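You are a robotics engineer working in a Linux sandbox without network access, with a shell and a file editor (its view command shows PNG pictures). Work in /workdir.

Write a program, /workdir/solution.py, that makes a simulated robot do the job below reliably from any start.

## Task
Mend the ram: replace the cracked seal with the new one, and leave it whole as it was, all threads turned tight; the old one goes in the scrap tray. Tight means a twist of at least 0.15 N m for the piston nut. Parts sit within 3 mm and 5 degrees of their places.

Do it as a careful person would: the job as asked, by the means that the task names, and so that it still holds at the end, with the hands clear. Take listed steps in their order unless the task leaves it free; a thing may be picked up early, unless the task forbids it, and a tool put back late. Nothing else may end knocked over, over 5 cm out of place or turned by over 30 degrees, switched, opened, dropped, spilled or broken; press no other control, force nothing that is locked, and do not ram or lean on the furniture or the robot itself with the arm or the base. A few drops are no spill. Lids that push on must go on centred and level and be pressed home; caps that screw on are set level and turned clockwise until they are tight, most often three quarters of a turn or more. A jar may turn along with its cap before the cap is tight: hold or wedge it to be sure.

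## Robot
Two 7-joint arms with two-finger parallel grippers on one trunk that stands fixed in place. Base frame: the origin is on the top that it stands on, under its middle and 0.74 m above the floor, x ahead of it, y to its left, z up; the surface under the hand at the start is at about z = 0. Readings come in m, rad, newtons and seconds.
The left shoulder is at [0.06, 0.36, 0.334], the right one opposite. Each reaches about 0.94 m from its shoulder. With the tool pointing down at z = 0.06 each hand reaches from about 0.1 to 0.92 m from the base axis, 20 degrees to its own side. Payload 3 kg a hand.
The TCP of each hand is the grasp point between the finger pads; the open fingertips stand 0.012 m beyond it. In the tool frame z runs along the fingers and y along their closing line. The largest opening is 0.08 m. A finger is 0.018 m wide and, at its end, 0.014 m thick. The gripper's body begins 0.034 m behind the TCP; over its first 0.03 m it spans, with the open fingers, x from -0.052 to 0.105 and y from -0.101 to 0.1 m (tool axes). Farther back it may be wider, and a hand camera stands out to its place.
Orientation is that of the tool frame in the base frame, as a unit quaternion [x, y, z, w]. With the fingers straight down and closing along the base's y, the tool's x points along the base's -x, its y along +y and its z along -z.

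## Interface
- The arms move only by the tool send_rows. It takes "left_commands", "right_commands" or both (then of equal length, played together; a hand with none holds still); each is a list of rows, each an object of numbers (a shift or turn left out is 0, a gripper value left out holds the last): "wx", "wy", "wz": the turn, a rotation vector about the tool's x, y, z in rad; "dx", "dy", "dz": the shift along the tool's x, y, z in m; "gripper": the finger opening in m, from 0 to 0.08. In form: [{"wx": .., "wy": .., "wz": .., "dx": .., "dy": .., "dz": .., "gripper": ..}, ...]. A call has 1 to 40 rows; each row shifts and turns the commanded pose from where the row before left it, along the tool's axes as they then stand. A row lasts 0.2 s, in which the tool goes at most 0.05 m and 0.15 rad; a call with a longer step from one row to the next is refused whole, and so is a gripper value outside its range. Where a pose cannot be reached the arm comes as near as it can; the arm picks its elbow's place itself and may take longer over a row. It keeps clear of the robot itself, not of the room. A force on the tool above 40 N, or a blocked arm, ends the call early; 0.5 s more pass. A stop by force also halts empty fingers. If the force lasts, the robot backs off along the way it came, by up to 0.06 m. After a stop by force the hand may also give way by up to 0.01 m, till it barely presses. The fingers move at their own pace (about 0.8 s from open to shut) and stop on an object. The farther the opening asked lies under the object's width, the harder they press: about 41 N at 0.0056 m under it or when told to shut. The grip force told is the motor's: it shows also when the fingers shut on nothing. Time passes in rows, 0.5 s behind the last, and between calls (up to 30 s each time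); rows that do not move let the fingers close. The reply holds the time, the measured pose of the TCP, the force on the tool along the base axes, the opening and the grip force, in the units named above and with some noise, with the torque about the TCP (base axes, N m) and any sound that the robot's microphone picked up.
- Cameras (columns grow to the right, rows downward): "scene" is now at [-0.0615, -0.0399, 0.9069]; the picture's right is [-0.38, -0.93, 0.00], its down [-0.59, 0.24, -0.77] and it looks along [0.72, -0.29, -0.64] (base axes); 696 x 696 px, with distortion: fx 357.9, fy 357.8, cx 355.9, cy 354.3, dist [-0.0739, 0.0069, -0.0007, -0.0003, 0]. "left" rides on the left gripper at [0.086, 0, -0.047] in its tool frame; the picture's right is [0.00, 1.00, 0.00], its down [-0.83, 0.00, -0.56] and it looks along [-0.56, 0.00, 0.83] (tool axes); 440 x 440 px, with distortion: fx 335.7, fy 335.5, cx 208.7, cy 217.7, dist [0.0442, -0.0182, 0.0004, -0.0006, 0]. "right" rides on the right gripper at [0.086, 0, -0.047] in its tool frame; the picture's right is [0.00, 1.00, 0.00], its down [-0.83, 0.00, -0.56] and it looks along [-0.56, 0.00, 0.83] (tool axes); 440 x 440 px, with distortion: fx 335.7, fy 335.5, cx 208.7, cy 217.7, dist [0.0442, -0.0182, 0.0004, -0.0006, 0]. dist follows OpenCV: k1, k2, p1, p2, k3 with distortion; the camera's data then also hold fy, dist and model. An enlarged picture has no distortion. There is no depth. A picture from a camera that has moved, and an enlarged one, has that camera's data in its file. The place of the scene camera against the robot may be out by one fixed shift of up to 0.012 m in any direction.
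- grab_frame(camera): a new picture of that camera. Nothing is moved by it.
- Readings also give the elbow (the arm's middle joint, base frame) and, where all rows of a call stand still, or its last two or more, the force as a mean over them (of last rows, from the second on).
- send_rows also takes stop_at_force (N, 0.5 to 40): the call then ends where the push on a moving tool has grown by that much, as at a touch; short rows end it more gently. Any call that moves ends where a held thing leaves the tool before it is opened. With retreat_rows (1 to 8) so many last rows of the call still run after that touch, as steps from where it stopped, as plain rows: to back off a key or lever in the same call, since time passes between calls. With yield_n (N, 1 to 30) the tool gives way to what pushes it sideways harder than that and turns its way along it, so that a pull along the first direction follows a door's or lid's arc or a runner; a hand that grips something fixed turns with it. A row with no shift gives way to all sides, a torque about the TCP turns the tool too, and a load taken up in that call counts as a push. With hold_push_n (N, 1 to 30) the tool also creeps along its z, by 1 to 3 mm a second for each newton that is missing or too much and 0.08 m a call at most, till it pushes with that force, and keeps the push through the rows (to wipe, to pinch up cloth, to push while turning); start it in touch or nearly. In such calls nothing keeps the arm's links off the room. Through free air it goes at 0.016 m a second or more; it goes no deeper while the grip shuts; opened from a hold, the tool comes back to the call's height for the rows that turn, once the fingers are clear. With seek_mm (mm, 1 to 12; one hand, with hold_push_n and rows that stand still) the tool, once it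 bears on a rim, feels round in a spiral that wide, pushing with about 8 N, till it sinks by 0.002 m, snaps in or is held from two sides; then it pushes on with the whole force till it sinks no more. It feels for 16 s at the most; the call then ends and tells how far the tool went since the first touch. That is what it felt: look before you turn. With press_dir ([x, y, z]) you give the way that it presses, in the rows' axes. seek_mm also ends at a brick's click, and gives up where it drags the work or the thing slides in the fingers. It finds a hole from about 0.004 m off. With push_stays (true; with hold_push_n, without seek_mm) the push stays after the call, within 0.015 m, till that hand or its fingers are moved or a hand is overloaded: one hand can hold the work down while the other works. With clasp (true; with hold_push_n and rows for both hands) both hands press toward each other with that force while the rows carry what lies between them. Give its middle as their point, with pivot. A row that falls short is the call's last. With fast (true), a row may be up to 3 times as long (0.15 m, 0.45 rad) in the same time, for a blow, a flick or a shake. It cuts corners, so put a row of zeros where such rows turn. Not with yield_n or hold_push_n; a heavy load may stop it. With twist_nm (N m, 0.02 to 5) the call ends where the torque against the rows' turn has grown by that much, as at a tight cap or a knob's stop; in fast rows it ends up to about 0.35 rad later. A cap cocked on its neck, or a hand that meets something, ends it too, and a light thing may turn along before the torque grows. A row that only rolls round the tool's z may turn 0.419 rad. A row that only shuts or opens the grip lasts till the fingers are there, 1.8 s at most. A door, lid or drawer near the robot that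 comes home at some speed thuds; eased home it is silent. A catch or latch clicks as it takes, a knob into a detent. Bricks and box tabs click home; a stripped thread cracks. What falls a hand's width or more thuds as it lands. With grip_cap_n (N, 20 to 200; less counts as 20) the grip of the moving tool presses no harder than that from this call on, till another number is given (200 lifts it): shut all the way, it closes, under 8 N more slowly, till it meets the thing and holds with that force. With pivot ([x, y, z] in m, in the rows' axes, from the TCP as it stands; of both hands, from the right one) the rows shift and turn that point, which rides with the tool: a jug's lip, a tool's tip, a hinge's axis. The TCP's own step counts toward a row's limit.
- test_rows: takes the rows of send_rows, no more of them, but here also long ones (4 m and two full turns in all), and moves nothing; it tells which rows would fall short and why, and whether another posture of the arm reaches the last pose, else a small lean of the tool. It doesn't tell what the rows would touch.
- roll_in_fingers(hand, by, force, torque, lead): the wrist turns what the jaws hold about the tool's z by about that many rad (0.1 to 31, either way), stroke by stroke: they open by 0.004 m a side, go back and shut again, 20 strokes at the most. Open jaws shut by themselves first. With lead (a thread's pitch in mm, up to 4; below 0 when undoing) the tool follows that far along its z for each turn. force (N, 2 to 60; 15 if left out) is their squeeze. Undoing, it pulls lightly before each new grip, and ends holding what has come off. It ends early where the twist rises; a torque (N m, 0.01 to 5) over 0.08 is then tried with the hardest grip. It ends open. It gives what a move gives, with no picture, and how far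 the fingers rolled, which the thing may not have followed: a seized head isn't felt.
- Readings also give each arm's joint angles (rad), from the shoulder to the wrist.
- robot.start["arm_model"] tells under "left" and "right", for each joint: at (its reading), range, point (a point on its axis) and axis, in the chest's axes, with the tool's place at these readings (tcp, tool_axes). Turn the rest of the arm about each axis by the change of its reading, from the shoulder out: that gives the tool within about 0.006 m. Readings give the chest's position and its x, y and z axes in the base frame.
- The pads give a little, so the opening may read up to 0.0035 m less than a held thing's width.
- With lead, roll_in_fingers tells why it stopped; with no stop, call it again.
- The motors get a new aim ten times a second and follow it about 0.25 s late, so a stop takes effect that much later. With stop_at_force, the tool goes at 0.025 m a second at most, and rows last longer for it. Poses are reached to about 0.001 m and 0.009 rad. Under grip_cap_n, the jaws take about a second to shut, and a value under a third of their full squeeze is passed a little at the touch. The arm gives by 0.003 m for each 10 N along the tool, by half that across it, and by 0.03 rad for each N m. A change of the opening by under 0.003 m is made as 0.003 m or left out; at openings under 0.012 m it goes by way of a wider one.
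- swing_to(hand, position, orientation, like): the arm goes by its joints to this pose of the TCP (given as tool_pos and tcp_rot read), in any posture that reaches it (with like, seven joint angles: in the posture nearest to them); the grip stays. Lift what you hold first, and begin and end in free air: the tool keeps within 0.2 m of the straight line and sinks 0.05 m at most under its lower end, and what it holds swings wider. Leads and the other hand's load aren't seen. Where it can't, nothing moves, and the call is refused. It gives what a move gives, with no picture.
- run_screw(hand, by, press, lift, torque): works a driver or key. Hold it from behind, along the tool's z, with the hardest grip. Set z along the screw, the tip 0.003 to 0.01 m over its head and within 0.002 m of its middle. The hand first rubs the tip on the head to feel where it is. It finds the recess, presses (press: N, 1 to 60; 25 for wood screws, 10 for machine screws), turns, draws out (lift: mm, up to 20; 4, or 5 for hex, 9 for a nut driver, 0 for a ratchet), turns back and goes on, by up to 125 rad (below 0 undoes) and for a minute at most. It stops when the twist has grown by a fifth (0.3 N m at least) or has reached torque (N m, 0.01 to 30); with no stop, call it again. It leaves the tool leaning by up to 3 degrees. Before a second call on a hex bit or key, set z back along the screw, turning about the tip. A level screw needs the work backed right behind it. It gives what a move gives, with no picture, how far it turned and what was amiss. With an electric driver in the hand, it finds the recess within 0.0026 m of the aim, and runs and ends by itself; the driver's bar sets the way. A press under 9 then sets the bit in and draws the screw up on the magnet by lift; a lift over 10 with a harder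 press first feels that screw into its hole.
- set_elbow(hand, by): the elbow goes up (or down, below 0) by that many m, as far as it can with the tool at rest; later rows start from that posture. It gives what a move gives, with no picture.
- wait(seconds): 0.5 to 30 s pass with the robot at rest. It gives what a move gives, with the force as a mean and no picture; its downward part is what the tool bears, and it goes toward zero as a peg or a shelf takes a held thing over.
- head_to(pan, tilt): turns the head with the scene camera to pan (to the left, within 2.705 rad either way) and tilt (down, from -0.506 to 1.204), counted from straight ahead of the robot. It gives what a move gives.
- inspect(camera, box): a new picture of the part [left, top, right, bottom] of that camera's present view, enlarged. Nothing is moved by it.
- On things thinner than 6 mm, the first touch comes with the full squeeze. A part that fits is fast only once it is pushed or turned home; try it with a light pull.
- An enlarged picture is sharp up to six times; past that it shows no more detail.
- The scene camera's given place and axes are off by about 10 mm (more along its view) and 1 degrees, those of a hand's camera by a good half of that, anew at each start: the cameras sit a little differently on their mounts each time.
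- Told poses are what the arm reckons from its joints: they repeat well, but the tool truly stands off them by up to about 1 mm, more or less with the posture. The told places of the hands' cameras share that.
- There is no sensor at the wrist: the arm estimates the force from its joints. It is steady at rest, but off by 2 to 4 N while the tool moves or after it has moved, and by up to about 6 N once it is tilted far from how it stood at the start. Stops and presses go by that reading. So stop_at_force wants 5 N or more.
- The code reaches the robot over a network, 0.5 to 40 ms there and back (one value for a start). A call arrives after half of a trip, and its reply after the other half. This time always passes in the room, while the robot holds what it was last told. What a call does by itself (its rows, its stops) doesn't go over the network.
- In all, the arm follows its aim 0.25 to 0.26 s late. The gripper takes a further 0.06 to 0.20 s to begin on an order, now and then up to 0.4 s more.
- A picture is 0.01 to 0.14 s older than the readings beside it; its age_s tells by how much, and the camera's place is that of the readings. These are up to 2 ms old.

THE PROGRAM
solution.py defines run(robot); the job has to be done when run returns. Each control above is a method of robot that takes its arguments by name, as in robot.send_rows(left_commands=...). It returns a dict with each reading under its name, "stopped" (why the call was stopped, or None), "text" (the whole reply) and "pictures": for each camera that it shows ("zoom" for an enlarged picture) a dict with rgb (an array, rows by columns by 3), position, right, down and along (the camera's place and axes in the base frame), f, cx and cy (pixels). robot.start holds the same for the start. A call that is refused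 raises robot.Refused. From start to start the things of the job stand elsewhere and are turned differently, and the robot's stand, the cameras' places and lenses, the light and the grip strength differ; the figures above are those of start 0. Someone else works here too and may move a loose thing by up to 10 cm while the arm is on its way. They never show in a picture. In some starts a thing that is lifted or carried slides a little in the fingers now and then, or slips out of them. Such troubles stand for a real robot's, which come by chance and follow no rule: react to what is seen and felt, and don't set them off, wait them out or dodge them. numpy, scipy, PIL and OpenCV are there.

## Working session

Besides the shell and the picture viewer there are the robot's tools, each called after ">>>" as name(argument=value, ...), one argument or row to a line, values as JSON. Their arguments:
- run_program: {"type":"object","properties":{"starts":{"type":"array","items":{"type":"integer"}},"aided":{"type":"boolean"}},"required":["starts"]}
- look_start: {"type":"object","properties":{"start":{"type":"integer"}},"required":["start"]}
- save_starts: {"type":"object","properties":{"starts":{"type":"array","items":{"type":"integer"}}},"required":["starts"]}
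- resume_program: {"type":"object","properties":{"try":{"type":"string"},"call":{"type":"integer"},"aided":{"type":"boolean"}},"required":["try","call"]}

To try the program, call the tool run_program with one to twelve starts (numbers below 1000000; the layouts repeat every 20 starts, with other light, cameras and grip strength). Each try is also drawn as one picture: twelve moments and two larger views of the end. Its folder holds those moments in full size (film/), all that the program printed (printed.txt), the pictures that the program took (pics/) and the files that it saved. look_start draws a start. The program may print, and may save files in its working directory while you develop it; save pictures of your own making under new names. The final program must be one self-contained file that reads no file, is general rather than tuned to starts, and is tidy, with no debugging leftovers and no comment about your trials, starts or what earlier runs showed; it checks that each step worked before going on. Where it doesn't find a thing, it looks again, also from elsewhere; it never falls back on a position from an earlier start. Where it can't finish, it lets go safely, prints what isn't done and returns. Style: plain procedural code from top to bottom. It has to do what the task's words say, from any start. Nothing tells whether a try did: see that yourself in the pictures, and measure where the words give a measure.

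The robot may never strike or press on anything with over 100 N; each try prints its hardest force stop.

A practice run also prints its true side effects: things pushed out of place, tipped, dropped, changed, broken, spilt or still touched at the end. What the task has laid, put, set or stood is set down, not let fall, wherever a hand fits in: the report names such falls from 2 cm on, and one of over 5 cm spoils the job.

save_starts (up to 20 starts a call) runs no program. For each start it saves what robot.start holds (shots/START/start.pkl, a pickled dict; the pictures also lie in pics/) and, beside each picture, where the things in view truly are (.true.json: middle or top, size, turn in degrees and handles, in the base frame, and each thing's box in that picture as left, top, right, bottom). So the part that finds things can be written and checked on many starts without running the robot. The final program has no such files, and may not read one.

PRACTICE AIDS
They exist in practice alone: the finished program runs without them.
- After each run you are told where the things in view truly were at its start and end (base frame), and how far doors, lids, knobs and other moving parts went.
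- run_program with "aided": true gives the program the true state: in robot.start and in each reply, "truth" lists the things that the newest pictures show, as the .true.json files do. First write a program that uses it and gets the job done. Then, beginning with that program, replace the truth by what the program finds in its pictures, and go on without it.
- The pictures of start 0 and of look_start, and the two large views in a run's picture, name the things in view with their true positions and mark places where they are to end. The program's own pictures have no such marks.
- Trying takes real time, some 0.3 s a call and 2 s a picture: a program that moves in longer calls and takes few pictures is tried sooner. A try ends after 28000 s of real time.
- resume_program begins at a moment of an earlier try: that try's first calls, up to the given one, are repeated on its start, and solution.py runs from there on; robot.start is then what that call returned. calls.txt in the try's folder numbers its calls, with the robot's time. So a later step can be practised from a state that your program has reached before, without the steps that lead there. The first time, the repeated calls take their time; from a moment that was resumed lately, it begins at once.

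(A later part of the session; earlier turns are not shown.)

```bash
cd /workdir && cat dev/src/20_arm.py dev/src/30_move.py
```

```text
# ---------------------------------------------------------------- the arms

def load_arm(hand, start):
    model, chest = start['arm_model'][hand], np.array(start['chest position'])
    low, high = np.array(model['range']).T
    arm = ARMS[hand] = dict(
        at=np.array(model['at']), low=low, high=high, point=np.array(model['point']) + chest,
        axis=unit(np.array(model['axis'])), tcp=np.array(model['tcp']) + chest,
        tool=turned(turn_of(np.array(model['tool_axes']).T)), ram=None, holds=None, gripped=0.0)
    arm['shoulder'] = arm['point'][0]
    turns, shifts = links(hand, np.zeros((1, 7)))
    upright = arm['shoulder'] + ARM_BALLS[:, 1:4] * (1, 1 if hand == 'right' else -1, 1)
    arm['balls'] = np.einsum('kji,kj->ki', turns[0, BALL_LINK], upright - shifts[0, BALL_LINK])


def links(hand, joints):
    """How each link is turned and shifted from where the arm's model has it."""
    arm = ARMS[hand]
    own = turned(((joints - arm['at'])[..., None] * arm['axis']).reshape(-1, 3)).reshape(-1, 7, 3, 3)
    slide = arm['point'] - np.einsum('nkij,kj->nki', own, arm['point'])
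    turns, shifts = np.tile(LEVEL, (len(joints), 8, 1, 1)), np.zeros((len(joints), 8, 3))
    for k in range(7):
        shifts[:, k + 1] = shifts[:, k] + (turns[:, k] @ slide[:, k, :, None])[..., 0]
        turns[:, k + 1] = turns[:, k] @ own[:, k]
    return turns, shifts


def tool_at(hand, joints):
    turns, shifts = links(hand, np.atleast_2d(joints))
    return turns[:, 7] @ ARMS[hand]['tcp'] + shifts[:, 7], turns[:, 7] @ ARMS[hand]['tool']


def balls_at(hand, joints):
    turns, shifts = links(hand, np.atleast_2d(joints))
    return np.einsum('nkij,kj->nki', turns[:, BALL_LINK], ARMS[hand]['balls']) + shifts[:, BALL_LINK]


def strain(hand, joints):
    """How awkward postures are (near the joints' ends, twisted, or with a straight wrist), and its slope."""
    arm = ARMS[hand]
    above, below = np.exp((arm['low'] - joints) / 0.15), np.exp((joints - arm['high']) / 0.15)
    cost, slope = 3 * (above + below).sum(1), 20 * (below - above)
    straight = np.exp(-(joints[:, 5] / 0.25) ** 2)
    slope[:, 2] += 0.6 * joints[:, 2]
    slope[:, 5] -= 32 * joints[:, 5] * straight
    return cost + 0.3 * joints[:, 2] ** 2 + straight, slope


def solve_joints(hand, places, axes, joints, steps, ease=0.15):
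    """Joint angles for tool poses, from given ones on, and whether they get there."""
    arm = ARMS[hand]
    joints = np.array(joints, float)
    low, high = np.minimum(arm['low'] + 0.03, joints), np.maximum(arm['high'] - 0.03, joints)
    stuck = np.zeros(joints.shape, bool)
    for step in range(steps + 1):
        turns, shifts = links(hand, joints)
        tcp = turns[:, 7] @ arm['tcp'] + shifts[:, 7]
        miss = np.hstack([places - tcp, 0.3 * turn_of(axes @ (turns[:, 7] @ arm['tool']).transpose(0, 2, 1))])
        if step == steps:
            return joints, np.linalg.norm(miss, axis=1) < 0.002
        about = np.einsum('nkij,kj->nki', turns[:, :7], arm['axis'])
        through = np.einsum('nkij,kj->nki', turns[:, :7], arm['point']) + shifts[:, :7]
        effect = np.concatenate([np.cross(about, tcp[:, None] - through), 0.3 * about], 2) * ~stuck[..., None]
        relief = -ease * np.clip(strain(hand, joints)[1], -1, 1) * (step < 0.7 * steps)
        rest = miss - np.einsum('nki,nk->ni', effect, relief)
        change = relief + (effect @ np.linalg.solve(effect.transpose(0, 2, 1) @ effect + 2e-4 * np.eye(6), rest[..., None]))[..., 0]
        joints += change * np.minimum(1, 0.5 / np.maximum(np.abs(change).max(1, keepdims=True), 1e-9))
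        stuck = (joints < low) | (joints > high)
        joints = np.clip(joints, low, high)


def first_guesses(hand, places, axes):
    """Three postures for each pose to start from, with the last joint already rolled about right."""
    arm = ARMS[hand]
    swing = bearing(places - 0.2 * axes[:, :, 2] - arm['shoulder']) * arm['axis'][0, 2]
    guesses = []
    for twist, bend in ((0.0, 1.3), (2.0, 0.8), (-2.0, 0.8)):
        joints = np.column_stack([swing, np.tile((0.2, 0, 2.2, twist, bend, 0), (len(places), 1))])
        wanted = tool_at(hand, joints)[1].transpose(0, 2, 1) @ axes
        roll = np.arctan2(wanted[:, 1, 0] - wanted[:, 0, 1], wanted[:, 0, 0] + wanted[:, 1, 1]) * roll_sense(hand)
        middle = (arm['low'][6] + arm['high'][6]) / 2
        joints[:, 6] = middle + wrapped(roll - middle)
        guesses.append(np.clip(joints, arm['low'] + 0.03, arm['high'] - 0.03))
    return guesses


def roll_sense(hand):
    return np.sign(ARMS[hand]['axis'][6] @ ARMS[hand]['tool'][:, 2])


def hand_room(places, axes, opening, solids, load=()):
    """Room round the hand and its load; none if it would go into the bench."""
    skin = np.vstack([HAND_SKIN, skin_of(finger_boxes(ORIGIN, opening), 0.007), *load])
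    rooms = []
    for first in range(0, len(places), 500):
        points = places[first:first + 500, None] + skin @ axes[first:first + 500].transpose(0, 2, 1)
        above = (points[:, :len(HAND_SKIN), 2].min(1) > 0.003) & (points[:, :, 2].min(1) > -0.002)
        rooms.append(np.where(above, room_for(points, 0.0, solids), -1))
    return np.concatenate(rooms)


def gaps(balls, these, others, those):
    apart = np.linalg.norm(balls[:, these, None] - others[:, None, those], axis=3)
    return (apart - BALL_RADIUS[these, None] - BALL_RADIUS[those]).min((1, 2))


def arm_room(hand, joints, solids, other):
    """Room round the arm: to the bench and its things, to itself, and to the other arm's posture."""
    balls, others = balls_at(hand, joints), balls_at(OTHER[hand], other)
    arm = (BALL_LINK > 2) & (BALL_LINK < 7)
    return np.min([room_for(balls[:, arm], BALL_RADIUS[arm] + 0.008, solids),
                   (balls[:, arm, 2] - BALL_RADIUS[arm]).min(1) - 0.01,
                   gaps(balls, BALL_LINK >= 6, balls, BALL_LINK <= 3) - 0.012,
                   gaps(balls, BALL_LINK < 7, others, BALL_LINK >= 0) - 0.015,
                   gaps(balls, BALL_LINK == 7, others, BALL_LINK < 7) - 0.015], 0)


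def tightness(room):
    return np.where(room > 0, 2 * (1 - np.minimum(room, ROOMY) / ROOMY) ** 2, np.inf)


def postures(hand, places, axes, opening, solids, like=None):
    """The easiest posture for each tool pose, and its cost (infinite where there is none)."""
    cost = tightness(hand_room(places, axes, opening, solids))
    best, least = np.zeros((len(places), 7)), np.full(len(places), np.inf)
    free = np.flatnonzero(np.isfinite(cost) & (np.linalg.norm(places - ARMS[hand]['shoulder'], axis=1) < 0.97))
    if not len(free):
        return best, least
    guesses = first_guesses(hand, places[free], axes[free]) if like is None else [np.broadcast_to(like, best.shape)[free]]
    for guess in guesses:
        joints, there = solve_joints(hand, places[free], axes[free], guess, 40 if like is None else 20)
        total = np.where(there, cost[free] + strain(hand, joints)[0] + tightness(arm_room(hand, joints, solids, REST)), np.inf)
        better = total < least[free]
        best[free[better]], least[free[better]] = joints[better], total[better]
    return best, least


# ---------------------------------------------------------------- moving

def call(control, **arguments):
    reply = getattr(STATE['robot'], control)(**arguments)
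    if 'left_tool_pos' in reply:
        STATE['readings'] = reply
    return reply


def pose_of(hand):
    readings = STATE['readings']
    return np.array(readings[hand + '_tool_pos']), Rotation.from_quat(readings[hand + '_tcp_rot']).as_matrix()


def joints_of(hand):
    return np.array(STATE['readings'][hand + '_joint angles'])


def opening_of(hand):
    return STATE['readings'][hand + '_opening']


def shifted(pose, vector):
    return pose[0] + vector, pose[1]


def line(start, end, step=0.035, long_way=False):
    """Poses from one (left out) to another; the turn about the vertical goes the short or the long way."""
    spin = wrapped(bearing(end[1][:, 1]) - bearing(start[1][:, 1]))
    spin -= 2 * np.pi * np.sign(spin) * long_way
    rest = turn_of(start[1].T @ turned(-UP * spin) @ end[1])
    count = int(np.ceil(max(np.linalg.norm(end[0] - start[0]) / step, (abs(spin) + np.linalg.norm(rest)) / 0.14, 1e-3)))
    return [(start[0] + (end[0] - start[0]) * share, turned(UP * spin * share) @ start[1] @ turned(rest * share))
            for share in np.arange(1, count + 1) / count]


def rows_through(poses):
    return [dict(zip(('dx', 'dy', 'dz', 'wx', 'wy', 'wz'), map(float, [*(b[0] - a[0]) @ a[1], *turn_of(a[1].T @ b[1])])))
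            for a, b in zip(poses, poses[1:])]


def send(hand, rows, **options):
    """Plays rows; tells whether they ran to their end."""
    for first in range(0, len(rows), 40):
        if call('send_rows', **{hand + '_commands': rows[first:first + 40]}, **options)['stopped']:
            return False
    return True


def within_reach(hand, poses):
    """The robot's own word on a path that begins where the hand is."""
    rows = rows_through(poses[:-1:len(poses) // 39 + 1] + poses[-1:])
    return 'fall short' not in call('test_rows', **{hand + '_commands': rows})['text']


def run_along(hand, poses):
    return send(hand, rows_through(poses)) and np.linalg.norm(pose_of(hand)[0] - poses[-1][0]) < 0.01


def move(hand, goal, step=0.03, **options):
    start = pose_of(hand)
    return send(hand, rows_through([start] + line(start, goal, step)) + [{}], **options)


def lift(hand, height, step=0.03, **options):
    return move(hand, shifted(pose_of(hand), UP * height), step, **options)


def settle(hand, goal, within=0.0003):
    """Takes out what the arm falls short of a pose."""
    for _ in range(4):
        place, axes = pose_of(hand)
        if np.linalg.norm(goal[0] - place) < within and np.linalg.norm(turn_of(axes.T @ goal[1])) < 0.012:
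            break
        move(hand, goal, 0.01)


def unwind(hand, joints):
    """Rolls the wrist back to where it stands in a posture."""
    roll = (joints[6] - joints_of(hand)[6]) * roll_sense(hand)
    count = int(abs(roll) / 0.3) + 1
    send(hand, [{'wz': float(roll / count)}] * count)


def open_to(hand, opening):
    send(hand, [{'gripper': float(min(opening, 0.08))}])
    ARMS[hand]['holds'] = None


def load_of(hand):
    """Points round the part that the hand holds, in tool axes."""
    if not ARMS[hand]['holds']:
        return []
    name, (place, axes) = ARMS[hand]['holds']
    rim = PARTS[name]['outer'] * heading(circle_of(16))
    return [place + (rim * size + UP * side * PARTS[name]['height'] / 2) @ axes.T for side in (1, -1) for size in (1, 0.5)]


def surroundings(hand, without=()):
    other = pose_of(OTHER[hand])
    return bench_solids(without) + hand_boxes(other) + finger_boxes(other, opening_of(OTHER[hand]))


def follow(hand, joints, poses, solids, room=0.0):
    """The posture at the end of a path, or None where the arm can't follow it freely."""
    places, axes = map(np.array, zip(*poses))
    rooms = hand_room(places, axes, opening_of(hand), solids, load_of(hand))
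    if rooms.min() < min(room, rooms[0] - 0.001, max(rooms[-1] - 0.001, 0)):
        return None
    track = [joints]
    for k in range(1, len(poses)):
        following, there = solve_joints(hand, places[k:k + 1], axes[k:k + 1], [track[-1]], 4, 0.02)
        if not there[0] or np.abs(following[0] - track[-1]).max() > 0.7:
            return None
        track.append(following[0])
    rooms = arm_room(hand, np.array(track), solids, joints_of(OTHER[hand]))
    return track[-1] if rooms.min() > min(-0.005, rooms[0] - 0.002) else None


def glide(hand, goal, joints):
    """Goes up, across and down to a pose, as low as there is room; tells whether it got there."""
    start, solids = pose_of(hand), surroundings(hand)
    floor = max(start[0][2], goal[0][2])
    for long_way, height in itertools.product((False, True), [0.0, floor] + [z for z in (0.08, 0.13, 0.21, 0.26, 0.33, 0.4) if z > floor]):
        over = [shifted(pose, UP * max(height - pose[0][2], 0)) for pose in (start, goal)]
        path = [start] + line(start, over[0]) + [over[0]] + line(over[0], over[1], long_way=long_way) + [over[1]] + line(over[1], goal)
        end = follow(hand, joints_of(hand), path, solids, 0.012)
        if end is not None and np.abs(end - joints).max() < 1.5 and within_reach(hand, path):
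            return run_along(hand, path)
    return False


def room_in(hand, joints, solids):
    """Room round the arm, the hand and its load in some postures."""
    return np.minimum(hand_room(*tool_at(hand, joints), opening_of(hand), solids, load_of(hand)),
                      arm_room(hand, joints, solids, joints_of(OTHER[hand])) + 0.015)


def way_up(hand, pose, joints, solids):
    """A path straight up from a pose till there is room to swing, and the posture at its end."""
    path, top = [pose], joints
    for height in (0.03, 0.06, 0.1, 0.15):
        longer = [pose] + line(pose, shifted(pose, UP * height))
        end = follow(hand, joints, longer, solids) if room_in(hand, top[None], solids)[0] < ROOMY else None
        if end is None:
            break
        path, top = longer, end
    return path, top


def passable(hand, start, end, solids):
    """Whether the joints can go straight from one posture to another; near a tight end less room will do."""
    for step in (0.25, 0.03):
        joints = np.linspace(start, end, int(np.abs(end - start).max() / step) + 3)
        rooms, places = room_in(hand, joints, solids), tool_at(hand, joints)[0]
        needs = [rooms[k] - 0.002 + 0.1 * np.linalg.norm(places - places[k], axis=1) for k in (0, -1)]
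        if (rooms < np.minimum(SWING_ROOM, np.minimum(*needs))).any():
            return False
    return True


def waypoints(hand, start, end, solids):
    """Free postures above and beside the straight way of the joints."""
    random = STATE['random']
    joints = start + np.clip(random.uniform(-0.4, 1.4, (160, 1)), 0, 1) * (end - start)
    places, axes = tool_at(hand, joints)
    offsets = random.uniform(0.2, 1, (160, 1)) * (random.normal(0, 0.13, (160, 3)) + UP * 0.3)
    joints = solve_joints(hand, places + offsets, turned(random.normal(0, 0.15, (160, 3))) @ axes, joints, 10)[0]
    return joints[room_in(hand, joints, solids) > SWING_ROOM + 0.004]


def route(hand, start, end, solids):
    """Postures by way of which the joints get freely from one posture to another; none if there is no way."""
    if passable(hand, start, end, solids):
        return [end]
    nodes = np.vstack([start, end, waypoints(hand, start, end, solids)])
    places, cleared = tool_at(hand, nodes)[0], set()
    costs = 0.1 + np.linalg.norm(places[:, None] - places, axis=2) + 0.15 * np.linalg.norm(nodes[:, None] - nodes, axis=2)
    for _ in range(300):
        following = dijkstra(costs, indices=1, return_predecessors=True)[1]
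        if following[0] < 0:
            break
        path = [0]
        while path[-1] != 1:
            path.append(following[path[-1]])
        for one, other in zip(path, path[1:]):
            if (one, other) not in cleared and not passable(hand, nodes[one], nodes[other], solids):
                costs[one, other] = costs[other, one] = np.inf
                break
            cleared.add((one, other))
        else:
            return list(nodes[path[1:]])
    return []


def swing_through(hand, stations):
    """Goes by the joints through some postures, in legs so short that the arm takes them straight."""
    for end in stations:
        start = joints_of(hand)
        for joints in np.linspace(start, end, int(np.max(np.abs(end - start) / LEG)) + 2)[1:]:
            place, axes = (value[0] for value in tool_at(hand, joints))
            try:
                if call('swing_to', hand=hand, position=place.tolist(), like=joints.tolist(),
                        orientation=Rotation.from_matrix(axes).as_quat().tolist())['stopped']:
                    return False
            except STATE['robot'].Refused:
                return False
    return bool(stations)


def swing(hand, goal, joints):
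    """Goes up, over by the joints and down to a pose; tells whether it got there."""
    load, solids = ARMS[hand]['holds'], surroundings(hand) + [BENCH]
    coming, top = way_up(hand, goal, joints, solids)
    for _ in range(2):
        leaving, _ = way_up(hand, pose_of(hand), joints_of(hand), solids)
        if len(leaving) > 1 and not has_lost(hand, load) and within_reach(hand, leaving):
            run_along(hand, leaving)
        if not has_lost(hand, load) and swing_through(hand, route(hand, joints_of(hand), top, solids)):
            path = [pose_of(hand), *coming[::-1]]
            return len(coming) == 1 or (within_reach(hand, path) and run_along(hand, path))
    return False


def travel(hand, goal, joints):
    """Takes the hand to a pose, in about the given posture; tells whether it got there."""
    load = ARMS[hand]['holds']
    return glide(hand, goal, joints) or (not has_lost(hand, load) and swing(hand, goal, joints))


def rest(hand):
    """Takes the arm off to its side, out of the work and out of the head's view."""
    for _ in range(4):
        if np.abs(joints_of(hand) - REST).max() < 0.1 or swing(hand, tuple(value[0] for value in tool_at(hand, REST)), REST):
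            return
        lift(hand, 0.05, stop_at_force=10)
    raise Unfinished(f'the {hand} arm finds no way to its side')


def still_holds(hand):
    if STATE['readings'][hand + '_grasp_force'] < 8 or opening_of(hand) < max(0.003, ARMS[hand]['gripped'] - 0.005):
        ARMS[hand]['holds'] = None
    return ARMS[hand]['holds'] is not None


def has_lost(hand, load):
    return load is not None and not still_holds(hand)
```

```bash
cd /workdir && cat dev/src/60_handle.py
```

```text
# ---------------------------------------------------------------- gripping, and setting down

def width_of(name):
    return NUT_FLATS if name == NUT else 2 * PARTS[name]['outer']


def goes_on_hub(name):
    return PARTS[name]['bore'] > HUB_RADIUS


def gape_for(name):
    return width_of(name) + 0.014


def fingertips(axes, lean, height):
    """Places of the TCP that put leaning fingers on the z axis, with their lowest edge at a height."""
    aside = 0.009 * min(1.0, lean / LEAN)
    return UP * (height + (0.009 - abs(aside)) * abs(np.sin(lean))) - axes @ (-aside, 0, 0.012)


def grips(name, pose, leans, count=24):
    """Tool poses that take a part across its rim, as places and axes; the nut's are square to its flats."""
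    azimuths = circle_of(6 if name == NUT and count <= 24 else count) + np.pi / 6
    height = PARTS[name]['bite'] - PARTS[name]['height'] / 2
    places = np.concatenate([fingertips(pointing(azimuths, lean), lean, height) for lean in leans])
    return pose[0] + places @ pose[1].T, pose[1] @ np.concatenate([pointing(azimuths, lean) for lean in leans])


def righting(axis):
    """For a part's axis in tool axes: the lean of the hand on the bench that rights it best, and how far it stays tipped."""
    lean = np.clip(np.arctan2(axis[..., 0], np.abs(axis[..., 1]) - axis[..., 2]), -0.43, LEAN + 0.04)
    return lean, np.arccos(np.clip(axis[..., 0] * np.sin(lean) - axis[..., 2] * np.cos(lean), -1, 1))


def approaches(hand, places, axes, away, opening, solids, extra=0.0):
    """Those tool poses that a hand can come to in a straight line from some way off, easiest first."""
    away = np.broadcast_to(away, places.shape)
    there, cost = postures(hand, places, axes, opening, solids)
    free = np.flatnonzero(np.isfinite(cost))
    if not len(free):
        return []
    before, more = postures(hand, places[free] + away[free], axes[free], opening, solids, there[free])
    cost = (cost + extra)[free] + 0.5 * more + (0.5 if ARMS[hand]['holds'] else 0.15) * np.abs(before - joints_of(hand)).max(1)
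    return [dict(hand=hand, cost=cost[k], pose=(places[free[k]], axes[free[k]]), away=away[free[k]], opening=opening,
                 there=there[free[k]], before=before[k]) for k in np.argsort(cost) if np.isfinite(cost[k])]


def easiest_first(ways):
    return sorted(ways, key=lambda way: way['cost'])


def stand_off(way):
    """Takes the hand to where an approach begins."""
    start = shifted(way['pose'], way['away'])
    return travel(way['hand'], start, way['before']) and within_reach(way['hand'], [pose_of(way['hand']), *line(start, way['pose'], 0.02)])


def first_reached(ways):
    """Takes a hand to the start of the first approach that works out, and tells which; None if there is none."""
    for _ in range(8):
        if not ways:
            break
        way = ways[0]
        hand, load = way['hand'], ARMS[way['hand']]['holds']
        rest(OTHER[hand])
        if not load and abs(opening_of(hand) - way['opening']) > 0.002:
            open_to(hand, way['opening'])
        reached = stand_off(way)
        if has_lost(hand, load):
            break
        if reached:
            return way
        ways = [other for other in ways if other['hand'] != hand or np.abs(other['before'] - way['before']).max() > 0.3]
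    return None


def hold(hand, name, pose):
    """Notes where a part sits in the hand. Taken across its rim it is centred; of a ring, either face may be its top."""
    place, axes = pose_of(hand)
    offset, turn = (pose[0] - place) @ axes, axes.T @ pose[1]
    offset[1] *= abs(offset[1]) > 0.01
    ARMS[hand].update(holds=(name, (offset, turn @ FLIP if name != NUT and turn[2, 2] > 0 else turn)), gripped=opening_of(hand))


def held_pose(hand):
    (place, axes), (offset, turn) = pose_of(hand), ARMS[hand]['holds'][1]
    return place + axes @ offset, axes @ turn


def carrying(hand, places, axes):
    """Tool poses that bring the held part to some poses."""
    offset, turn = ARMS[hand]['holds'][1]
    return places - axes @ turn.T @ offset, axes @ turn.T


def laying(hand, floors, azimuths):
    """Tool poses that lay the held part, as level as can be, on each of some places from each of some sides."""
    name, (offset, turn) = ARMS[hand]['holds']
    axes = pointing(azimuths, righting(turn[:, 2])[0])
    places = floors[:, None] + UP * depth_of(name, axes[0] @ turn) - axes @ offset
    return places.reshape(-1, 3), np.tile(axes, (len(floors), 1, 1))


def close_on(hand, name, pose, grip, about=None):
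    """Goes in to a grip and shuts the fingers; tells whether they have the part: squarely, or anyhow at about a given width."""
    gape = opening_of(hand)
    if move(hand, grip, 0.01, stop_at_force=12) or np.linalg.norm(pose_of(hand)[0] - grip[0]) < 0.002:
        settle(hand, grip)
        send(hand, [{'gripper': 0.0}])
        low, high = (about - 0.0075, about + 0.005) if about else (width_of(name) - 0.004, width_of(name) + 0.0015)
        if max(low, 0.003) < opening_of(hand) < high:
            hold(hand, name, pose)
            return True
        open_to(hand, gape)
    return False


def bear_down(hand, way, force):
    """Lowers the hand by a way, bears there with about a force and eases off; tells how much it fell short."""
    goal = pose_of(hand)[0][2] - way
    for _ in range(3):
        before = pose_of(hand)[0][2] - goal
        free = lift(hand, -before - GIVE * force, 0.002, stop_at_force=min(40, 1.5 * force + 4))
        short = pose_of(hand)[0][2] - goal
        if free:
            lift(hand, short + GIVE * force)
        if free or short < 0.001 or before - short < 0.0007:
            break
    return short


def set_down(way, floor=0.0):
    """From the start of an approach, sets the held part down and backs off; tells whether it lies there."""
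    hand = way['hand']
    name = ARMS[hand]['holds'][0]
    move(hand, shifted(way['pose'], UP * 0.014), 0.015, stop_at_force=12)
    if not still_holds(hand):
        return False
    bear_down(hand, pose_of(hand)[0][2] - way['pose'][0][2], 5)
    if not still_holds(hand):
        return False
    place = held_pose(hand)[0] * (1, 1, 0) + UP * (floor + PARTS[name]['height'] / 2)
    upright = tilt_of(held_pose(hand)[1]) < 0.8
    open_to(hand, opening_of(hand) + 0.01)
    move(hand, shifted(way['pose'], way['away']), 0.02)
    quality, pose = find_flat([picture(hand)], name, place, 0.012) if upright else (0.0, None)
    if quality > 0.65:
        LYING[name] = pose
    return quality > 0.65


def hangs_on_hub(name):
    return off_rod(LYING[name][0]) < 0.02


def way_out(name):
    """How far a loose part has to be lifted: off the bench, or over the end of the rod."""
    return UP * (ROD_TOP + 0.03 - LYING[name][0][2] if hangs_on_hub(name) else 0.05)


def square_ways(name, hand, lean):
    """Ways to take a part that lies flat so that it sits level in a hand that leans so."""
    if tilt_of(LYING[name][1]) > 0.03 or hangs_on_hub(name):
        return []
    return approaches(hand, *grips(name, LYING[name], [lean]), way_out(name), gape_for(name), bench_solids((name,)))


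def loose_ways(name):
    """Ways to take a part however it lies: across its rim, by its wall or by its faces. Those that can right it come first."""
    (place, turn), outer, bore, hangs = LYING[name], PARTS[name]['outer'], PARTS[name]['bore'], hangs_on_hub(name)
    leans = np.radians(np.arange(-48, 73, 12))
    places, axes = map(np.concatenate, zip(*[grips(name, (place + UP * 0.001, face), leans, 48) for face in (turn, turn @ FLIP)]))
    shallow = places + np.repeat([turn[:, 2], -turn[:, 2]], len(places) // 2, 0) * 0.35 * PARTS[name]['height']
    kinds = [(places, axes, 2 * outer, 0.014, 0.0), (shallow, axes, 2 * outer, 0.008, 4.0)]
    if goes_on_hub(name):
        kinds += [(places + side * (outer + bore) / 2 * axes[:, :, 1], axes, outer - bore, 0.014, 1.0 + 4 * hangs) for side in (1, -1)]
    if abs(turn[2, 2]) < 0.4:
        sides = bearing(turn[:, 2]) + np.array([-0.5, 0.5]) * np.pi
        kinds.append((place + np.concatenate([fingertips(pointing(sides, lean), lean, -0.003) for lean in leans]),
                      np.concatenate([pointing(sides, lean) for lean in leans]), PARTS[name]['height'], 0.014, 1.0))
    ways, whim = [], heading(STATE['random'].uniform(0, 2 * np.pi, 1))[0]  # so that a second try comes from another side
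    for hand, (places, axes, width, play, doubt) in itertools.product(OTHER, kinds):
        axis = turn[:, 2] @ axes
        tipped = righting(axis if name == NUT else axis * np.copysign(1, -axis[:, 2:]))[1]
        extra = doubt + 6 * tipped + 8 * np.abs(axes[:, 2, 1]) * hangs + 0.4 * axes[:, :, 1] @ whim
        ways += [dict(way, about=width) for way in approaches(hand, places, axes, way_out(name), width + play, bench_solids((name,)), extra)]
    return easiest_first(ways)


def parking_ways(hand, then):
    """Ways to set the held part on the bare bench; then names a hand and a lean that are to take it from there."""
    name, ram, solids = ARMS[hand]['holds'][0], FIXED['ram'][0], bench_solids()
    spots = STATE['bare'][room_for(STATE['bare'][:, None] + UP * 0.01, PARTS[name]['outer'], solids + STATE['kept free']) > 0.015]
    spots = nearest_first(spots[(np.linalg.norm(spots - ram, axis=1) > 0.14) & (spots[:, 0] > 0.1)], ram)
    ways = []
    for first in range(0, min(len(spots), 720), 40):
        batch, sides = spots[first:first + 40], circle_of(12)
        extra = 8 * np.linalg.norm(batch - ram, axis=1) + 3 * ~in_sight(ram + UP * 0.2, batch + UP * 0.1, solids)
        if then:
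            places, axes = grips(name, (UP * PARTS[name]['height'] / 2, LEVEL), then[1:], count=12)
            places, axes = (batch[:, None] + places).reshape(-1, 3), np.tile(axes, (len(batch), 1, 1))
            joints, cost = postures(then[0], places, axes, gape_for(name), solids)
            cost = np.maximum(cost, postures(then[0], places + UP * 0.05, axes, gape_for(name), solids, joints)[1])
            extra += np.minimum(cost.reshape(len(batch), -1).min(1), 8)
        ways = easiest_first(ways + approaches(hand, *laying(hand, batch, sides), UP * 0.05, gape_for(name), solids, np.repeat(extra, len(sides))))
        if len(ways) > 8 and ways[0]['cost'] < 8 * np.linalg.norm(batch[-1] - ram) + 3:
            break
    return ways


def park(hand, then=None):
    """Sets the held part down on the bench; tells whether it lies where it was meant to."""
    name = ARMS[hand]['holds'][0]
    way = first_reached(parking_ways(hand, then))
    if way is None and ARMS[hand]['holds']:
        raise Unfinished(f'there is no place to set the {name} down')
    return way is not None and set_down(way)


def put_down(hand, name, then=None):
    """Parks a part that the hand should be holding; finds it again where it has got away."""
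    if not (still_holds(hand) and park(hand, then)):
        recover(name, pose_of(hand)[0])


def pick(name, ways):
    """Picks a part up from the bench after a last look; tells the hand that holds it, or None."""
    way = first_reached(ways)
    if way is None:
        return None
    hand, known, view = way['hand'], LYING[name], picture(way['hand'])
    if tilt_of(known[1]) < 0.03:
        quality, pose = find_flat([view], name, known[0], 0.012)
    else:
        quality, pose = match_part([view], name, [(grid_round(known[0], 0.005, 0.001), known[1])], 0.0015,
                                   (0.002, 0.002, 0.0007, 0.02, 0.02), bench_solids((name, 'mast')))
    if quality < 0.6:
        recover(name, known[0])
        return None
    LYING[name] = pose
    spin = wrapped(bearing(pose[1][:, 0]) - bearing(known[1][:, 0]), np.pi / 3) * (name == NUT and 'about' not in way)
    if np.linalg.norm(pose[0] - known[0]) > 0.004 or abs(spin) > 0.2:
        return None
    twist = turned(UP * spin)
    grip = pose[0] + twist @ (way['pose'][0] - known[0]), twist @ way['pose'][1]
    move(hand, shifted(grip, way['away'] / 2), 0.02)
    if close_on(hand, name, (pose[0], twist @ known[1]), grip, way.get('about')):
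        del LYING[name]
    move(hand, shifted(grip, way['away']), 0.015)
    if still_holds(hand):
        return hand
    recover(name, pose[0])
    return None


def drag(name):
    """Draws a part out toward the free bench, with the shut fingertips on its top or in its bore."""
    (place, turn), solids = LYING[name], bench_solids((name,))
    pulls = 0.04 * heading(circle_of(24))
    pull = pulls[np.argmax(sum(room_for(place + share * pulls[:, None], PARTS[name]['outer'], solids) for share in (0.25, 0.5, 1)))]
    height, leans = place[2] + depth_of(name, turn) * (not goes_on_hub(name)), np.radians((-40, 0, 24, 48, 62))
    places = place * (1, 1, 0) + np.concatenate([fingertips(pointing(circle_of(24), lean), lean, height) for lean in leans])
    axes = np.concatenate([pointing(circle_of(24), lean) for lean in leans])
    extra = tightness(hand_room(places + pull, axes, 0.0, solids)) + np.repeat(np.abs(leans), 24)
    way = first_reached(easiest_first(way for hand in OTHER for way in approaches(hand, places, axes, way_out(name), 0.0, solids, extra)))
    if way is None:
        raise Unfinished(f'the {name} lies where no hand gets at it')
    hand = way['hand']
    bear_down(hand, way['away'][2], 5)
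    lift(hand, -5 * GIVE)
    move(hand, shifted(pose_of(hand), pull), 0.005, stop_at_force=15)
    lift(hand, way['away'][2])
    recover(name, place + pull)


def shift(name, then=None):
    """Moves a part from where it lies awkwardly to a free place."""
    STATE['kept free'].append(round_solid((LYING[name][0], LEVEL), -0.01, 0.01, 0.0, 0.0))
    if name not in RINGS and hangs_on_hub(name):
        hand = pull_off(name)
    else:
        ways = loose_ways(name)
        hand = pick(name, ways) if ways else drag(name)
    if hand:
        put_down(hand, name, then)


def fetch(name, hand, lean):
    """Picks a part up so that it sits level in a hand that leans so; tells whether it did,
    which it does not where the part has dropped onto the rod."""
    for attempt in range(10):
        if name not in LYING:
            return False
        ways = square_ways(name, hand, lean) if attempt % 4 < 3 else []
        if not ways:
            shift(name, (hand, lean))
        elif pick(name, ways):
            return True
    raise Unfinished(f'the {name} could not be picked up')
```

```bash
cd /workdir && cat dev/src/70_job.py
```

```text
# ---------------------------------------------------------------- stripping the piston

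def lean_for(name):
    return 0.0 if name == NUT else LEAN


def push_for(name, light=15):
    """The new seal is a push fit; the other parts are loose."""
    return 30 if name == NEW_SEAL else light


def clearing(name):
    """How far a part has to rise from its seat to be well clear of the rod."""
    return UP * (ROD_TOP + 0.012 - PARTS[name]['seat'])


def rod_ways(name, hand, leans=None):
    places, axes = grips(name, seated(name, ARMS[hand]['ram']), leans or [lean_for(name)])
    return approaches(hand, places, axes, clearing(name), gape_for(name), bench_solids(('stack',)))


def choose_hands():
    """Gives the nut and the rings each to the hand that gets at them more easily."""
    for names in ([NUT], [NEW_SEAL, *RINGS, OLD_SEAL]):
        costs = {hand: sum(([way['cost'] for way in rod_ways(name, hand)] + [20.0] * 3)[2] for name in names[:2]) for hand in OTHER}
        STATE['hand'].update(dict.fromkeys(names, min(costs, key=costs.get)))


def over_rod(name):
    """Takes the open hand over a part on the rod; tells the approach, a view from there and the ram's pose in that."""
    hand = STATE['hand'][name]
    middle = (ARMS[hand]['low'][6] + ARMS[hand]['high'][6]) / 2
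    ways = sorted(rod_ways(name, hand), key=lambda way: way['cost'] + abs(way['there'][6] - middle) * (name == NUT))
    way = first_reached(ways)
    if way is None:
        raise Unfinished(f'no way to the {name} is free')
    return way, *aim_at_rod(way)


def aim_at_rod(way):
    """From the start of an approach, looks at the ram and corrects the approach; tells the view and the ram's pose."""
    hand = way['hand']
    view = picture(hand)
    ram = find_rod(view)
    way['pose'] = shifted(way['pose'], ram[0] - ARMS[hand]['ram'][0])
    move(hand, shifted(way['pose'], way['away']))
    return view, ram


def press_on(hand, name, force):
    """Presses two fingertips on a ring on the rod; tells how far above its seat it is (below zero where it is not there)."""
    place, axes = pose_of(hand)
    place[2] = fingertips(axes, LEAN, PARTS[name]['seat'] + PARTS[name]['height'])[2]
    if pose_of(hand)[0][2] < place[2] + 0.008:
        settle(hand, (place + UP * 0.009, axes), 0.001)
    open_to(hand, max(width_of(name) - 0.01, 0.02))
    settle(hand, (place * (1, 1, 0) + UP * pose_of(hand)[0][2], axes), 0.0005)
    above = bear_down(hand, pose_of(hand)[0][2] - place[2], force)
    move(hand, (place + clearing(name), axes), 0.015)
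    return above


def feel_for_nut(way, ram):
    """Shuts the fingers round the end of the rod, where the nut may hang cocked, and lifts it if it comes; tells whether it was there."""
    hand, rise, top = way['hand'], UP * THREAD_TURNS * PITCH, shifted(way['pose'], way['away'])
    open_to(hand, 0.044)
    there = close_on(hand, NUT, shifted(seated(NUT, ram), rise), shifted(way['pose'], rise), 2 * PARTS[NUT]['outer'])
    if not move(hand, top, 0.005, stop_at_force=15):
        open_to(hand, 0.044)
        move(hand, top)
    return there


def recover(name, near):
    """Finds a part that has got away near a place, on the rod or on the bench."""
    LYING.pop(name, None)
    for hand in OTHER:
        open_to(hand, 0.08)
    its_turn = all(PARTS[other]['seat'] < PARTS[name]['seat'] for other in STATE['on rod'])
    if its_turn and off_rod(near) < 0.03 + 1.5 * near[2]:
        askew = find_askew(name) if goes_on_hub(name) else None
        if askew:
            LYING[name] = askew
            return
        way, view, ram = over_rod(name)
        if name == NUT:
            above = THREAD_TURNS * PITCH if find_nut(view, ram) or feel_for_nut(way, ram) else -np.inf
        else:
            above = press_on(way['hand'], name, push_for(name))
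        if still_holds(way['hand']):
            return put_down(way['hand'], name)
        if above > -0.0025:
            STATE['on rod'].append(name)
            STATE['above'] = above * (above > 0.0018)
            return
    search(name, near)


def draw_off(name):
    """Lifts a loose ring off the rod, from its seat or from where it has caught above that."""
    way, _, ram = over_rod(name)
    hand, top, above = way['hand'], shifted(way['pose'], way['away']), UP * STATE['above']
    if above.any():
        open_to(hand, 0.08)
    if close_on(hand, name, shifted(seated(name, ram), above), shifted(way['pose'], above), width_of(name) * above.any()):
        move(hand, top, 0.01, stop_at_force=15)
        if pose_of(hand)[0][2] < top[0][2] - 0.005:
            if still_holds(hand):
                move(hand, way['pose'], 0.01, stop_at_force=10)
            open_to(hand, gape_for(name))
    move(hand, top, 0.02)
    return hand


def grip_nut():
    """Shuts the fingers on two flats of the nut on the rod; tells the approach, and how far above its seat they have it."""
    way, view, ram = over_rod(NUT)
    seat, nut = seated(NUT, ram), find_nut(view, ram)
    nut = nut or seat
    rise = min(nut[0][2] - seat[0][2], THREAD_TURNS * PITCH) * (nut[0][2] > seat[0][2] + 0.003)
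    grip = way['pose'][0] + UP * rise, turned(UP * wrapped(bearing(nut[1][:, 0]) - bearing(ram[1][:, 0]), np.pi / 3)) @ way['pose'][1]
    move(way['hand'], (way['pose'][0] + way['away'], grip[1]))
    for more in (0.0, 0.003, 0.006):
        if close_on(way['hand'], NUT, shifted(seat, UP * (rise + more)), shifted(grip, UP * more)):
            break
    return way, rise + more


def leave_nut(way):
    """Takes the hand up from the thread and rolls its wrist back."""
    hand = way['hand']
    lift(hand, (way['pose'][0] + way['away'] - pose_of(hand)[0])[2], 0.005, stop_at_force=15)
    unwind(hand, way['before'])


def unscrew(name):
    """Turns the nut off its thread and lifts it."""
    way, _ = grip_nut()
    hand = way['hand']
    for _ in range(6 * still_holds(hand)):
        call('roll_in_fingers', hand=hand, by=-25.0, force=30, torque=1.0, lead=-1000 * PITCH)
        if opening_of(hand) < NUT_FLATS + 0.004 and STATE['readings'][hand + '_grasp_force'] > 8:
            send(hand, [{'gripper': 0.0}])
            break
    else:
        open_to(hand, gape_for(name))
    leave_nut(way)
    return hand


def holding_ways(hand):
    """Ways to hold the piston body down by its flange, coming in from the side."""
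    ways = []
    for lean, height in ((np.radians(70), 0.05), (np.radians(76), 0.053)):
        axes = pointing(circle_of(24), lean)
        ways += approaches(hand, ARMS[hand]['ram'][0] + fingertips(axes, lean, height), axes,
                           UP * 0.015 - 0.07 * heading(circle_of(24)), 0.07, bench_solids(('stack',)))
    return ways


def pulling_pairs(pulls):
    """Pairs of a way to hold the body and one of some ways to grip a seal across its rim that leave each other room."""
    pairs = []
    for holder in OTHER:
        theirs = [pull for pull in pulls if pull['hand'] != holder and pull['opening'] > 0.05][:100]
        for holding in holding_ways(holder)[:12] if theirs else []:
            body, across = hand_boxes(holding['pose']) + finger_boxes(holding['pose'], 0.05), holding['pose'][1][:, 1]
            for pull in [pull for pull in theirs if pull['pose'][1][:, 1] @ across < 0.3]:
                place, axes = pull['pose']
                hands = hand_room(place + np.linspace(0, 1, 4)[:, None] * pull['away'], np.tile(axes, (4, 1, 1)), pull['opening'], body)
                cost = holding['cost'] + pull['cost'] + 3 * tightness(3 * hands.min() - 0.009) + 2 * axes[:, 1] @ across
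                if np.isfinite(cost):
                    cost += tightness(min(arm_room(pull['hand'], np.array([pull['there'], pull['before']]), (), holding[key]).min() for key in ('there', 'before')))
                    pairs += [dict(cost=cost, holding=holding, pull=pull)] * bool(np.isfinite(cost))
    return easiest_first(pairs)


def pull_off(name):
    """Draws a seal off the piston body, from its seat or from where it hangs, while the other hand holds the body down."""
    hangs, above = LYING.get(name), UP * STATE['above']
    pulls = loose_ways(name) if hangs else [way for hand in OTHER for way in rod_ways(name, hand, [LEAN, np.radians(58)])]
    for pair in pulling_pairs(pulls)[:6]:
        holding, way = pair['holding'], pair['pull']
        holder, hand = holding['hand'], way['hand']
        open_to(hand, gape_for(name))
        if first_reached([holding]) and stand_off(way):
            break
    else:
        raise Unfinished('the hands cannot both get at the piston')
    pose = LYING.pop(name) if hangs else shifted(seated(name, aim_at_rod(way)[1]), above)
    about = width_of(name) if hangs or above.any() else None
    if move(holder, holding['pose'], 0.01, stop_at_force=12):
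        settle(holder, holding['pose'])
        send(holder, [{'gripper': 0.0}])
        if abs(opening_of(holder) - 0.048) < 0.004 and close_on(hand, name, pose, shifted(way['pose'], above), about):
            lift(hand, HUB_TOP + 0.008 - PARTS[name]['seat'], 0.003)
            if still_holds(hand) and held_pose(hand)[0][2] < pose[0][2] + 0.02:
                open_to(hand, gape_for(name))
    move(hand, shifted(way['pose'], way['away']), 0.015)
    open_to(holder, 0.07)
    move(holder, shifted(holding['pose'], holding['away']), 0.02)
    rest(holder)
    return hand


def strip(name):
    """Takes the topmost part off the rod and lays it on the bench."""
    for _ in range(6):
        hand = (unscrew if name == NUT else draw_off if name in RINGS else pull_off)(name)
        STATE['on rod'].remove(name)
        STATE['above'] = 0.0
        put_down(hand, name, tray_grip() if name == OLD_SEAL else None)
        for _ in range(3):
            if name in LYING and np.linalg.norm(LYING[name][0] - FIXED['ram'][0]) < 0.13:
                shift(name)
        if name in LYING:
            return
    raise Unfinished(f'the {name} does not come off')


# ---------------------------------------------------------------- the scrap tray

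def tray_places():
    """Places for the old seal in the tray, and what it costs to let go a little above the floor."""
    tray = FIXED['tray']
    places = np.concatenate([patch((-0.025, 0, 0.025), (-0.012, 0, 0.012), rise) for rise in (0, 0.008)])
    return tray[0] + places @ tray[1].T + UP * TRAY_FLOOR, 250 * places[:, 2]


def tray_grip():
    """The hand and the lean with which the old seal is best set into the tray."""
    if 'tray' not in FIXED:
        raise Unfinished('the scrap tray is not to be seen')
    costs, (spots, extra) = {}, tray_places()
    for hand, lean in itertools.product(OTHER, np.radians((0, 16, 32))):
        places, axes = grips(OLD_SEAL, (UP * PARTS[OLD_SEAL]['height'] / 2, FIXED['tray'][1]), [lean])
        cost = postures(hand, (spots[:, None] + places).reshape(-1, 3), np.tile(axes, (len(spots), 1, 1)),
                        width_of(OLD_SEAL) + 0.008, bench_solids((OLD_SEAL,)))[1]
        costs[hand, lean] = np.minimum(np.sort(cost + np.repeat(extra, len(places)))[:4], 20).sum()
    return min(costs, key=costs.get)


def in_tray():
    return OLD_SEAL in LYING and 'tray' in FIXED and (np.abs((LYING[OLD_SEAL][0] - FIXED['tray'][0]) @ FIXED['tray'][1]) < (0.05, 0.035, 0.02)).all()


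def over_tray(hand):
    """Brings the held seal over the tray, as a last look finds that; tells the way down, or None."""
    for _ in range(4):
        (spots, extra), sides = tray_places(), bearing(FIXED['tray'][1][:, 0]) + circle_of(24)
        way = first_reached(approaches(hand, *laying(hand, spots, sides), UP * 0.09, width_of(OLD_SEAL) + 0.008, bench_solids(), np.repeat(extra, len(sides))))
        if way is None:
            return None
        view, known = picture(hand), FIXED['tray']
        view['screens'] += part_solids(OLD_SEAL, held_pose(hand))
        quality, tray = sight(view, 'tray', known, 0.03, 0.15)
        if quality < 0.6:
            map_bench()
            continue
        FIXED['tray'] = tray
        if np.linalg.norm(tray[0] - known[0]) + 0.05 * np.linalg.norm(turn_of(tray[1].T @ known[1])) < 0.004:
            return way
    return None


def scrap_old_seal():
    """Sets the cracked seal down in the tray; where it has fallen in, it is taken up and set down properly if a hand gets at it."""
    for _ in range(5):
        hand, lean = tray_grip()
        if in_tray() and not loose_ways(OLD_SEAL):
            return
        if not fetch(OLD_SEAL, hand, lean):
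            strip(OLD_SEAL)
            continue
        way = over_tray(hand)
        if way is None:
            put_down(hand, OLD_SEAL)
        elif not set_down(way, TRAY_FLOOR):
            recover(OLD_SEAL, pose_of(hand)[0])
        elif in_tray():
            return
    if not in_tray():
        raise Unfinished('the cracked seal is not in the scrap tray')


# ---------------------------------------------------------------- building it up again

def line_up(hand, name):
    """Brings the held part level and right over the rod or the hub, by sight; tells whether it is."""
    height = (HUB_TOP + 0.02 if goes_on_hub(name) else ROD_TOP + 0.008) + PARTS[name]['height'] / 2
    for _ in range(4):
        view = picture(hand)
        quality, pose = find_held(view, name, held_pose(hand))
        if quality < 0.45 or tilt_of(pose[1]) > 0.2:
            return False
        place, axes = pose_of(hand)
        ARMS[hand]['holds'] = name, ((pose[0] - place) @ axes, axes.T @ pose[1])
        screens = part_solids(name, pose)
        middle = (find_hub(view, name, screens) if goes_on_hub(name) else find_rod(view, screens))[0]
        goal = carrying(hand, middle + UP * height, facing(pose[1][:, 2]).T @ pose[1])
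        if move(hand, goal, 0.01, stop_at_force=12):
            settle(hand, goal, 0.0002)
        if not still_holds(hand):
            return False
        if np.linalg.norm((goal[0] - place) * (1, 1, 0.25)) < 0.0015:
            break
    return True


def thread_on(hand, name, height, force):
    """Lowers the held part till its middle is at a height; tells whether it went over the end of the rod or the hub."""
    entry = (HUB_TOP if goes_on_hub(name) else ROD_TOP) + PARTS[name]['height'] / 2 - height
    for feel in (False, True, True):
        if feel:
            send(hand, [{}] * 3, hold_push_n=max(force, 8), seek_mm=3, press_dir=(-UP @ pose_of(hand)[1]).tolist())
        short = bear_down(hand, held_pose(hand)[0][2] - height, force) if still_holds(hand) else np.inf
        if short < 0.45 * entry or not still_holds(hand):
            return still_holds(hand)
    return False


def tighten(hand):
    """Turns the gripped nut on till its flats lever the jaws apart, which takes more twist than the job asks for."""
    narrowest = opening_of(hand)
    for _ in range(16):
        send(hand, [{'wz': 0.03}] * 3)
        narrowest = min(narrowest, opening_of(hand))
        if opening_of(hand) > narrowest + 0.001:
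            return True
    return False


def screw_tight(way):
    """Runs the nut down from the start of its thread; tells whether it is tight on the washer."""
    hand = way['hand']
    for strokes in (3, 1, 1, 1):
        for _ in range(strokes):
            if call('roll_in_fingers', hand=hand, by=14.0, force=20, torque=0.25, lead=1000 * PITCH)['stopped']:
                break
        open_to(hand, gape_for(NUT))
        leave_nut(way)
        way, rise = grip_nut()
        tight = still_holds(hand) and not rise and tighten(hand)
        if tight or not still_holds(hand):
            break
    open_to(hand, gape_for(NUT))
    leave_nut(way)
    return tight


def put_on(name):
    """Brings the held part to its seat and lets go; tells whether it sits there."""
    hand, ram = STATE['hand'][name], ARMS[STATE['hand'][name]]['ram']
    seat = seated(name, ram)[0] + UP * THREAD_TURNS * PITCH * (name == NUT)
    turns = ram[1] @ turned(UP * circle_of(6 if name == NUT else 24)[:, None])
    away = clearing(name) + seated(name, ram)[0] - seat
    way = first_reached(approaches(hand, *carrying(hand, seat, turns), away, gape_for(name), bench_solids(('stack',))))
    if way is None:
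        return False
    top = pose_of(hand)
    if not (line_up(hand, name) and thread_on(hand, name, seat[2], push_for(name, 5))):
        if not still_holds(hand):
            open_to(hand, gape_for(name))
        lift(hand, top[0][2] + 0.006 - pose_of(hand)[0][2], 0.01)
        return False
    if name == NUT:
        return screw_tight(way)
    open_to(hand, gape_for(name))
    return abs(press_on(hand, name, push_for(name))) < 0.0018


def mount(name):
    """Takes a part from the bench to its seat."""
    hand = STATE['hand'][name]
    for _ in range(6):
        if fetch(name, hand, lean_for(name)):
            if put_on(name):
                STATE['on rod'].append(name)
                return
            put_down(hand, name)
        if name in STATE['on rod']:
            if not STATE['above']:
                return
            strip(name)
    raise Unfinished(f'the {name} does not go onto its seat')


def lay_ready(name):
    """Sees to it that a part lies where its hand can take it, and that nothing is put in the way."""
    for _ in range(8):
        ways = square_ways(name, STATE['hand'][name], LEAN) if name in LYING else []
        if ways and ways[0]['cost'] < 5:
            STATE['kept free'] += hand_boxes(ways[0]['pose']) + finger_boxes(ways[0]['pose'], 0.08)
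            return
        shift(name, (STATE['hand'][name], LEAN))


def check_tray():
    place = LYING[OLD_SEAL][0]
    quality, LYING[OLD_SEAL] = look_closely(OLD_SEAL, place)
    if quality < 0.65:
        search(OLD_SEAL, place)
    if not in_tray():
        map_bench()
    if not in_tray():
        scrap_old_seal()


def let_go():
    for hand in OTHER:
        try:
            if still_holds(hand):
                park(hand)
            open_to(hand, 0.08)
            rest(hand)
        except (Unfinished, STATE['robot'].Refused):
            print(f'The {hand} hand stays where it is.')


def run(robot):
    STATE.update({'robot': robot, 'readings': robot.start, 'on rod': [NUT, *RINGS, OLD_SEAL], 'hand': {},
                  'above': 0.0, 'kept free': [], 'random': np.random.default_rng(0)})
    MOUNT.update({camera: np.zeros(6) for camera in ('scene', *OTHER)})
    for hand in OTHER:
        load_arm(hand, robot.start)
    try:
        survey()
        choose_hands()
        lay_ready(NEW_SEAL)
        STATE['first view'] = overview()['colours']
        for name in [NUT, *RINGS, OLD_SEAL]:
            strip(name)
        scrap_old_seal()
        for name in [NEW_SEAL, *RINGS[::-1], NUT]:
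            mount(name)
        check_tray()
        print('The ram is whole again, with the new seal; the cracked one lies in the scrap tray.')
    except Exception as reason:
        missing = ', '.join(name for name in [NEW_SEAL, *RINGS, NUT] if name not in STATE['on rod'])
        print(f'Not done: {reason}. Not on the rod: {missing or "nothing"}. The cracked seal is {"" if in_tray() else "not "}in the scrap tray.')
    let_go()
```

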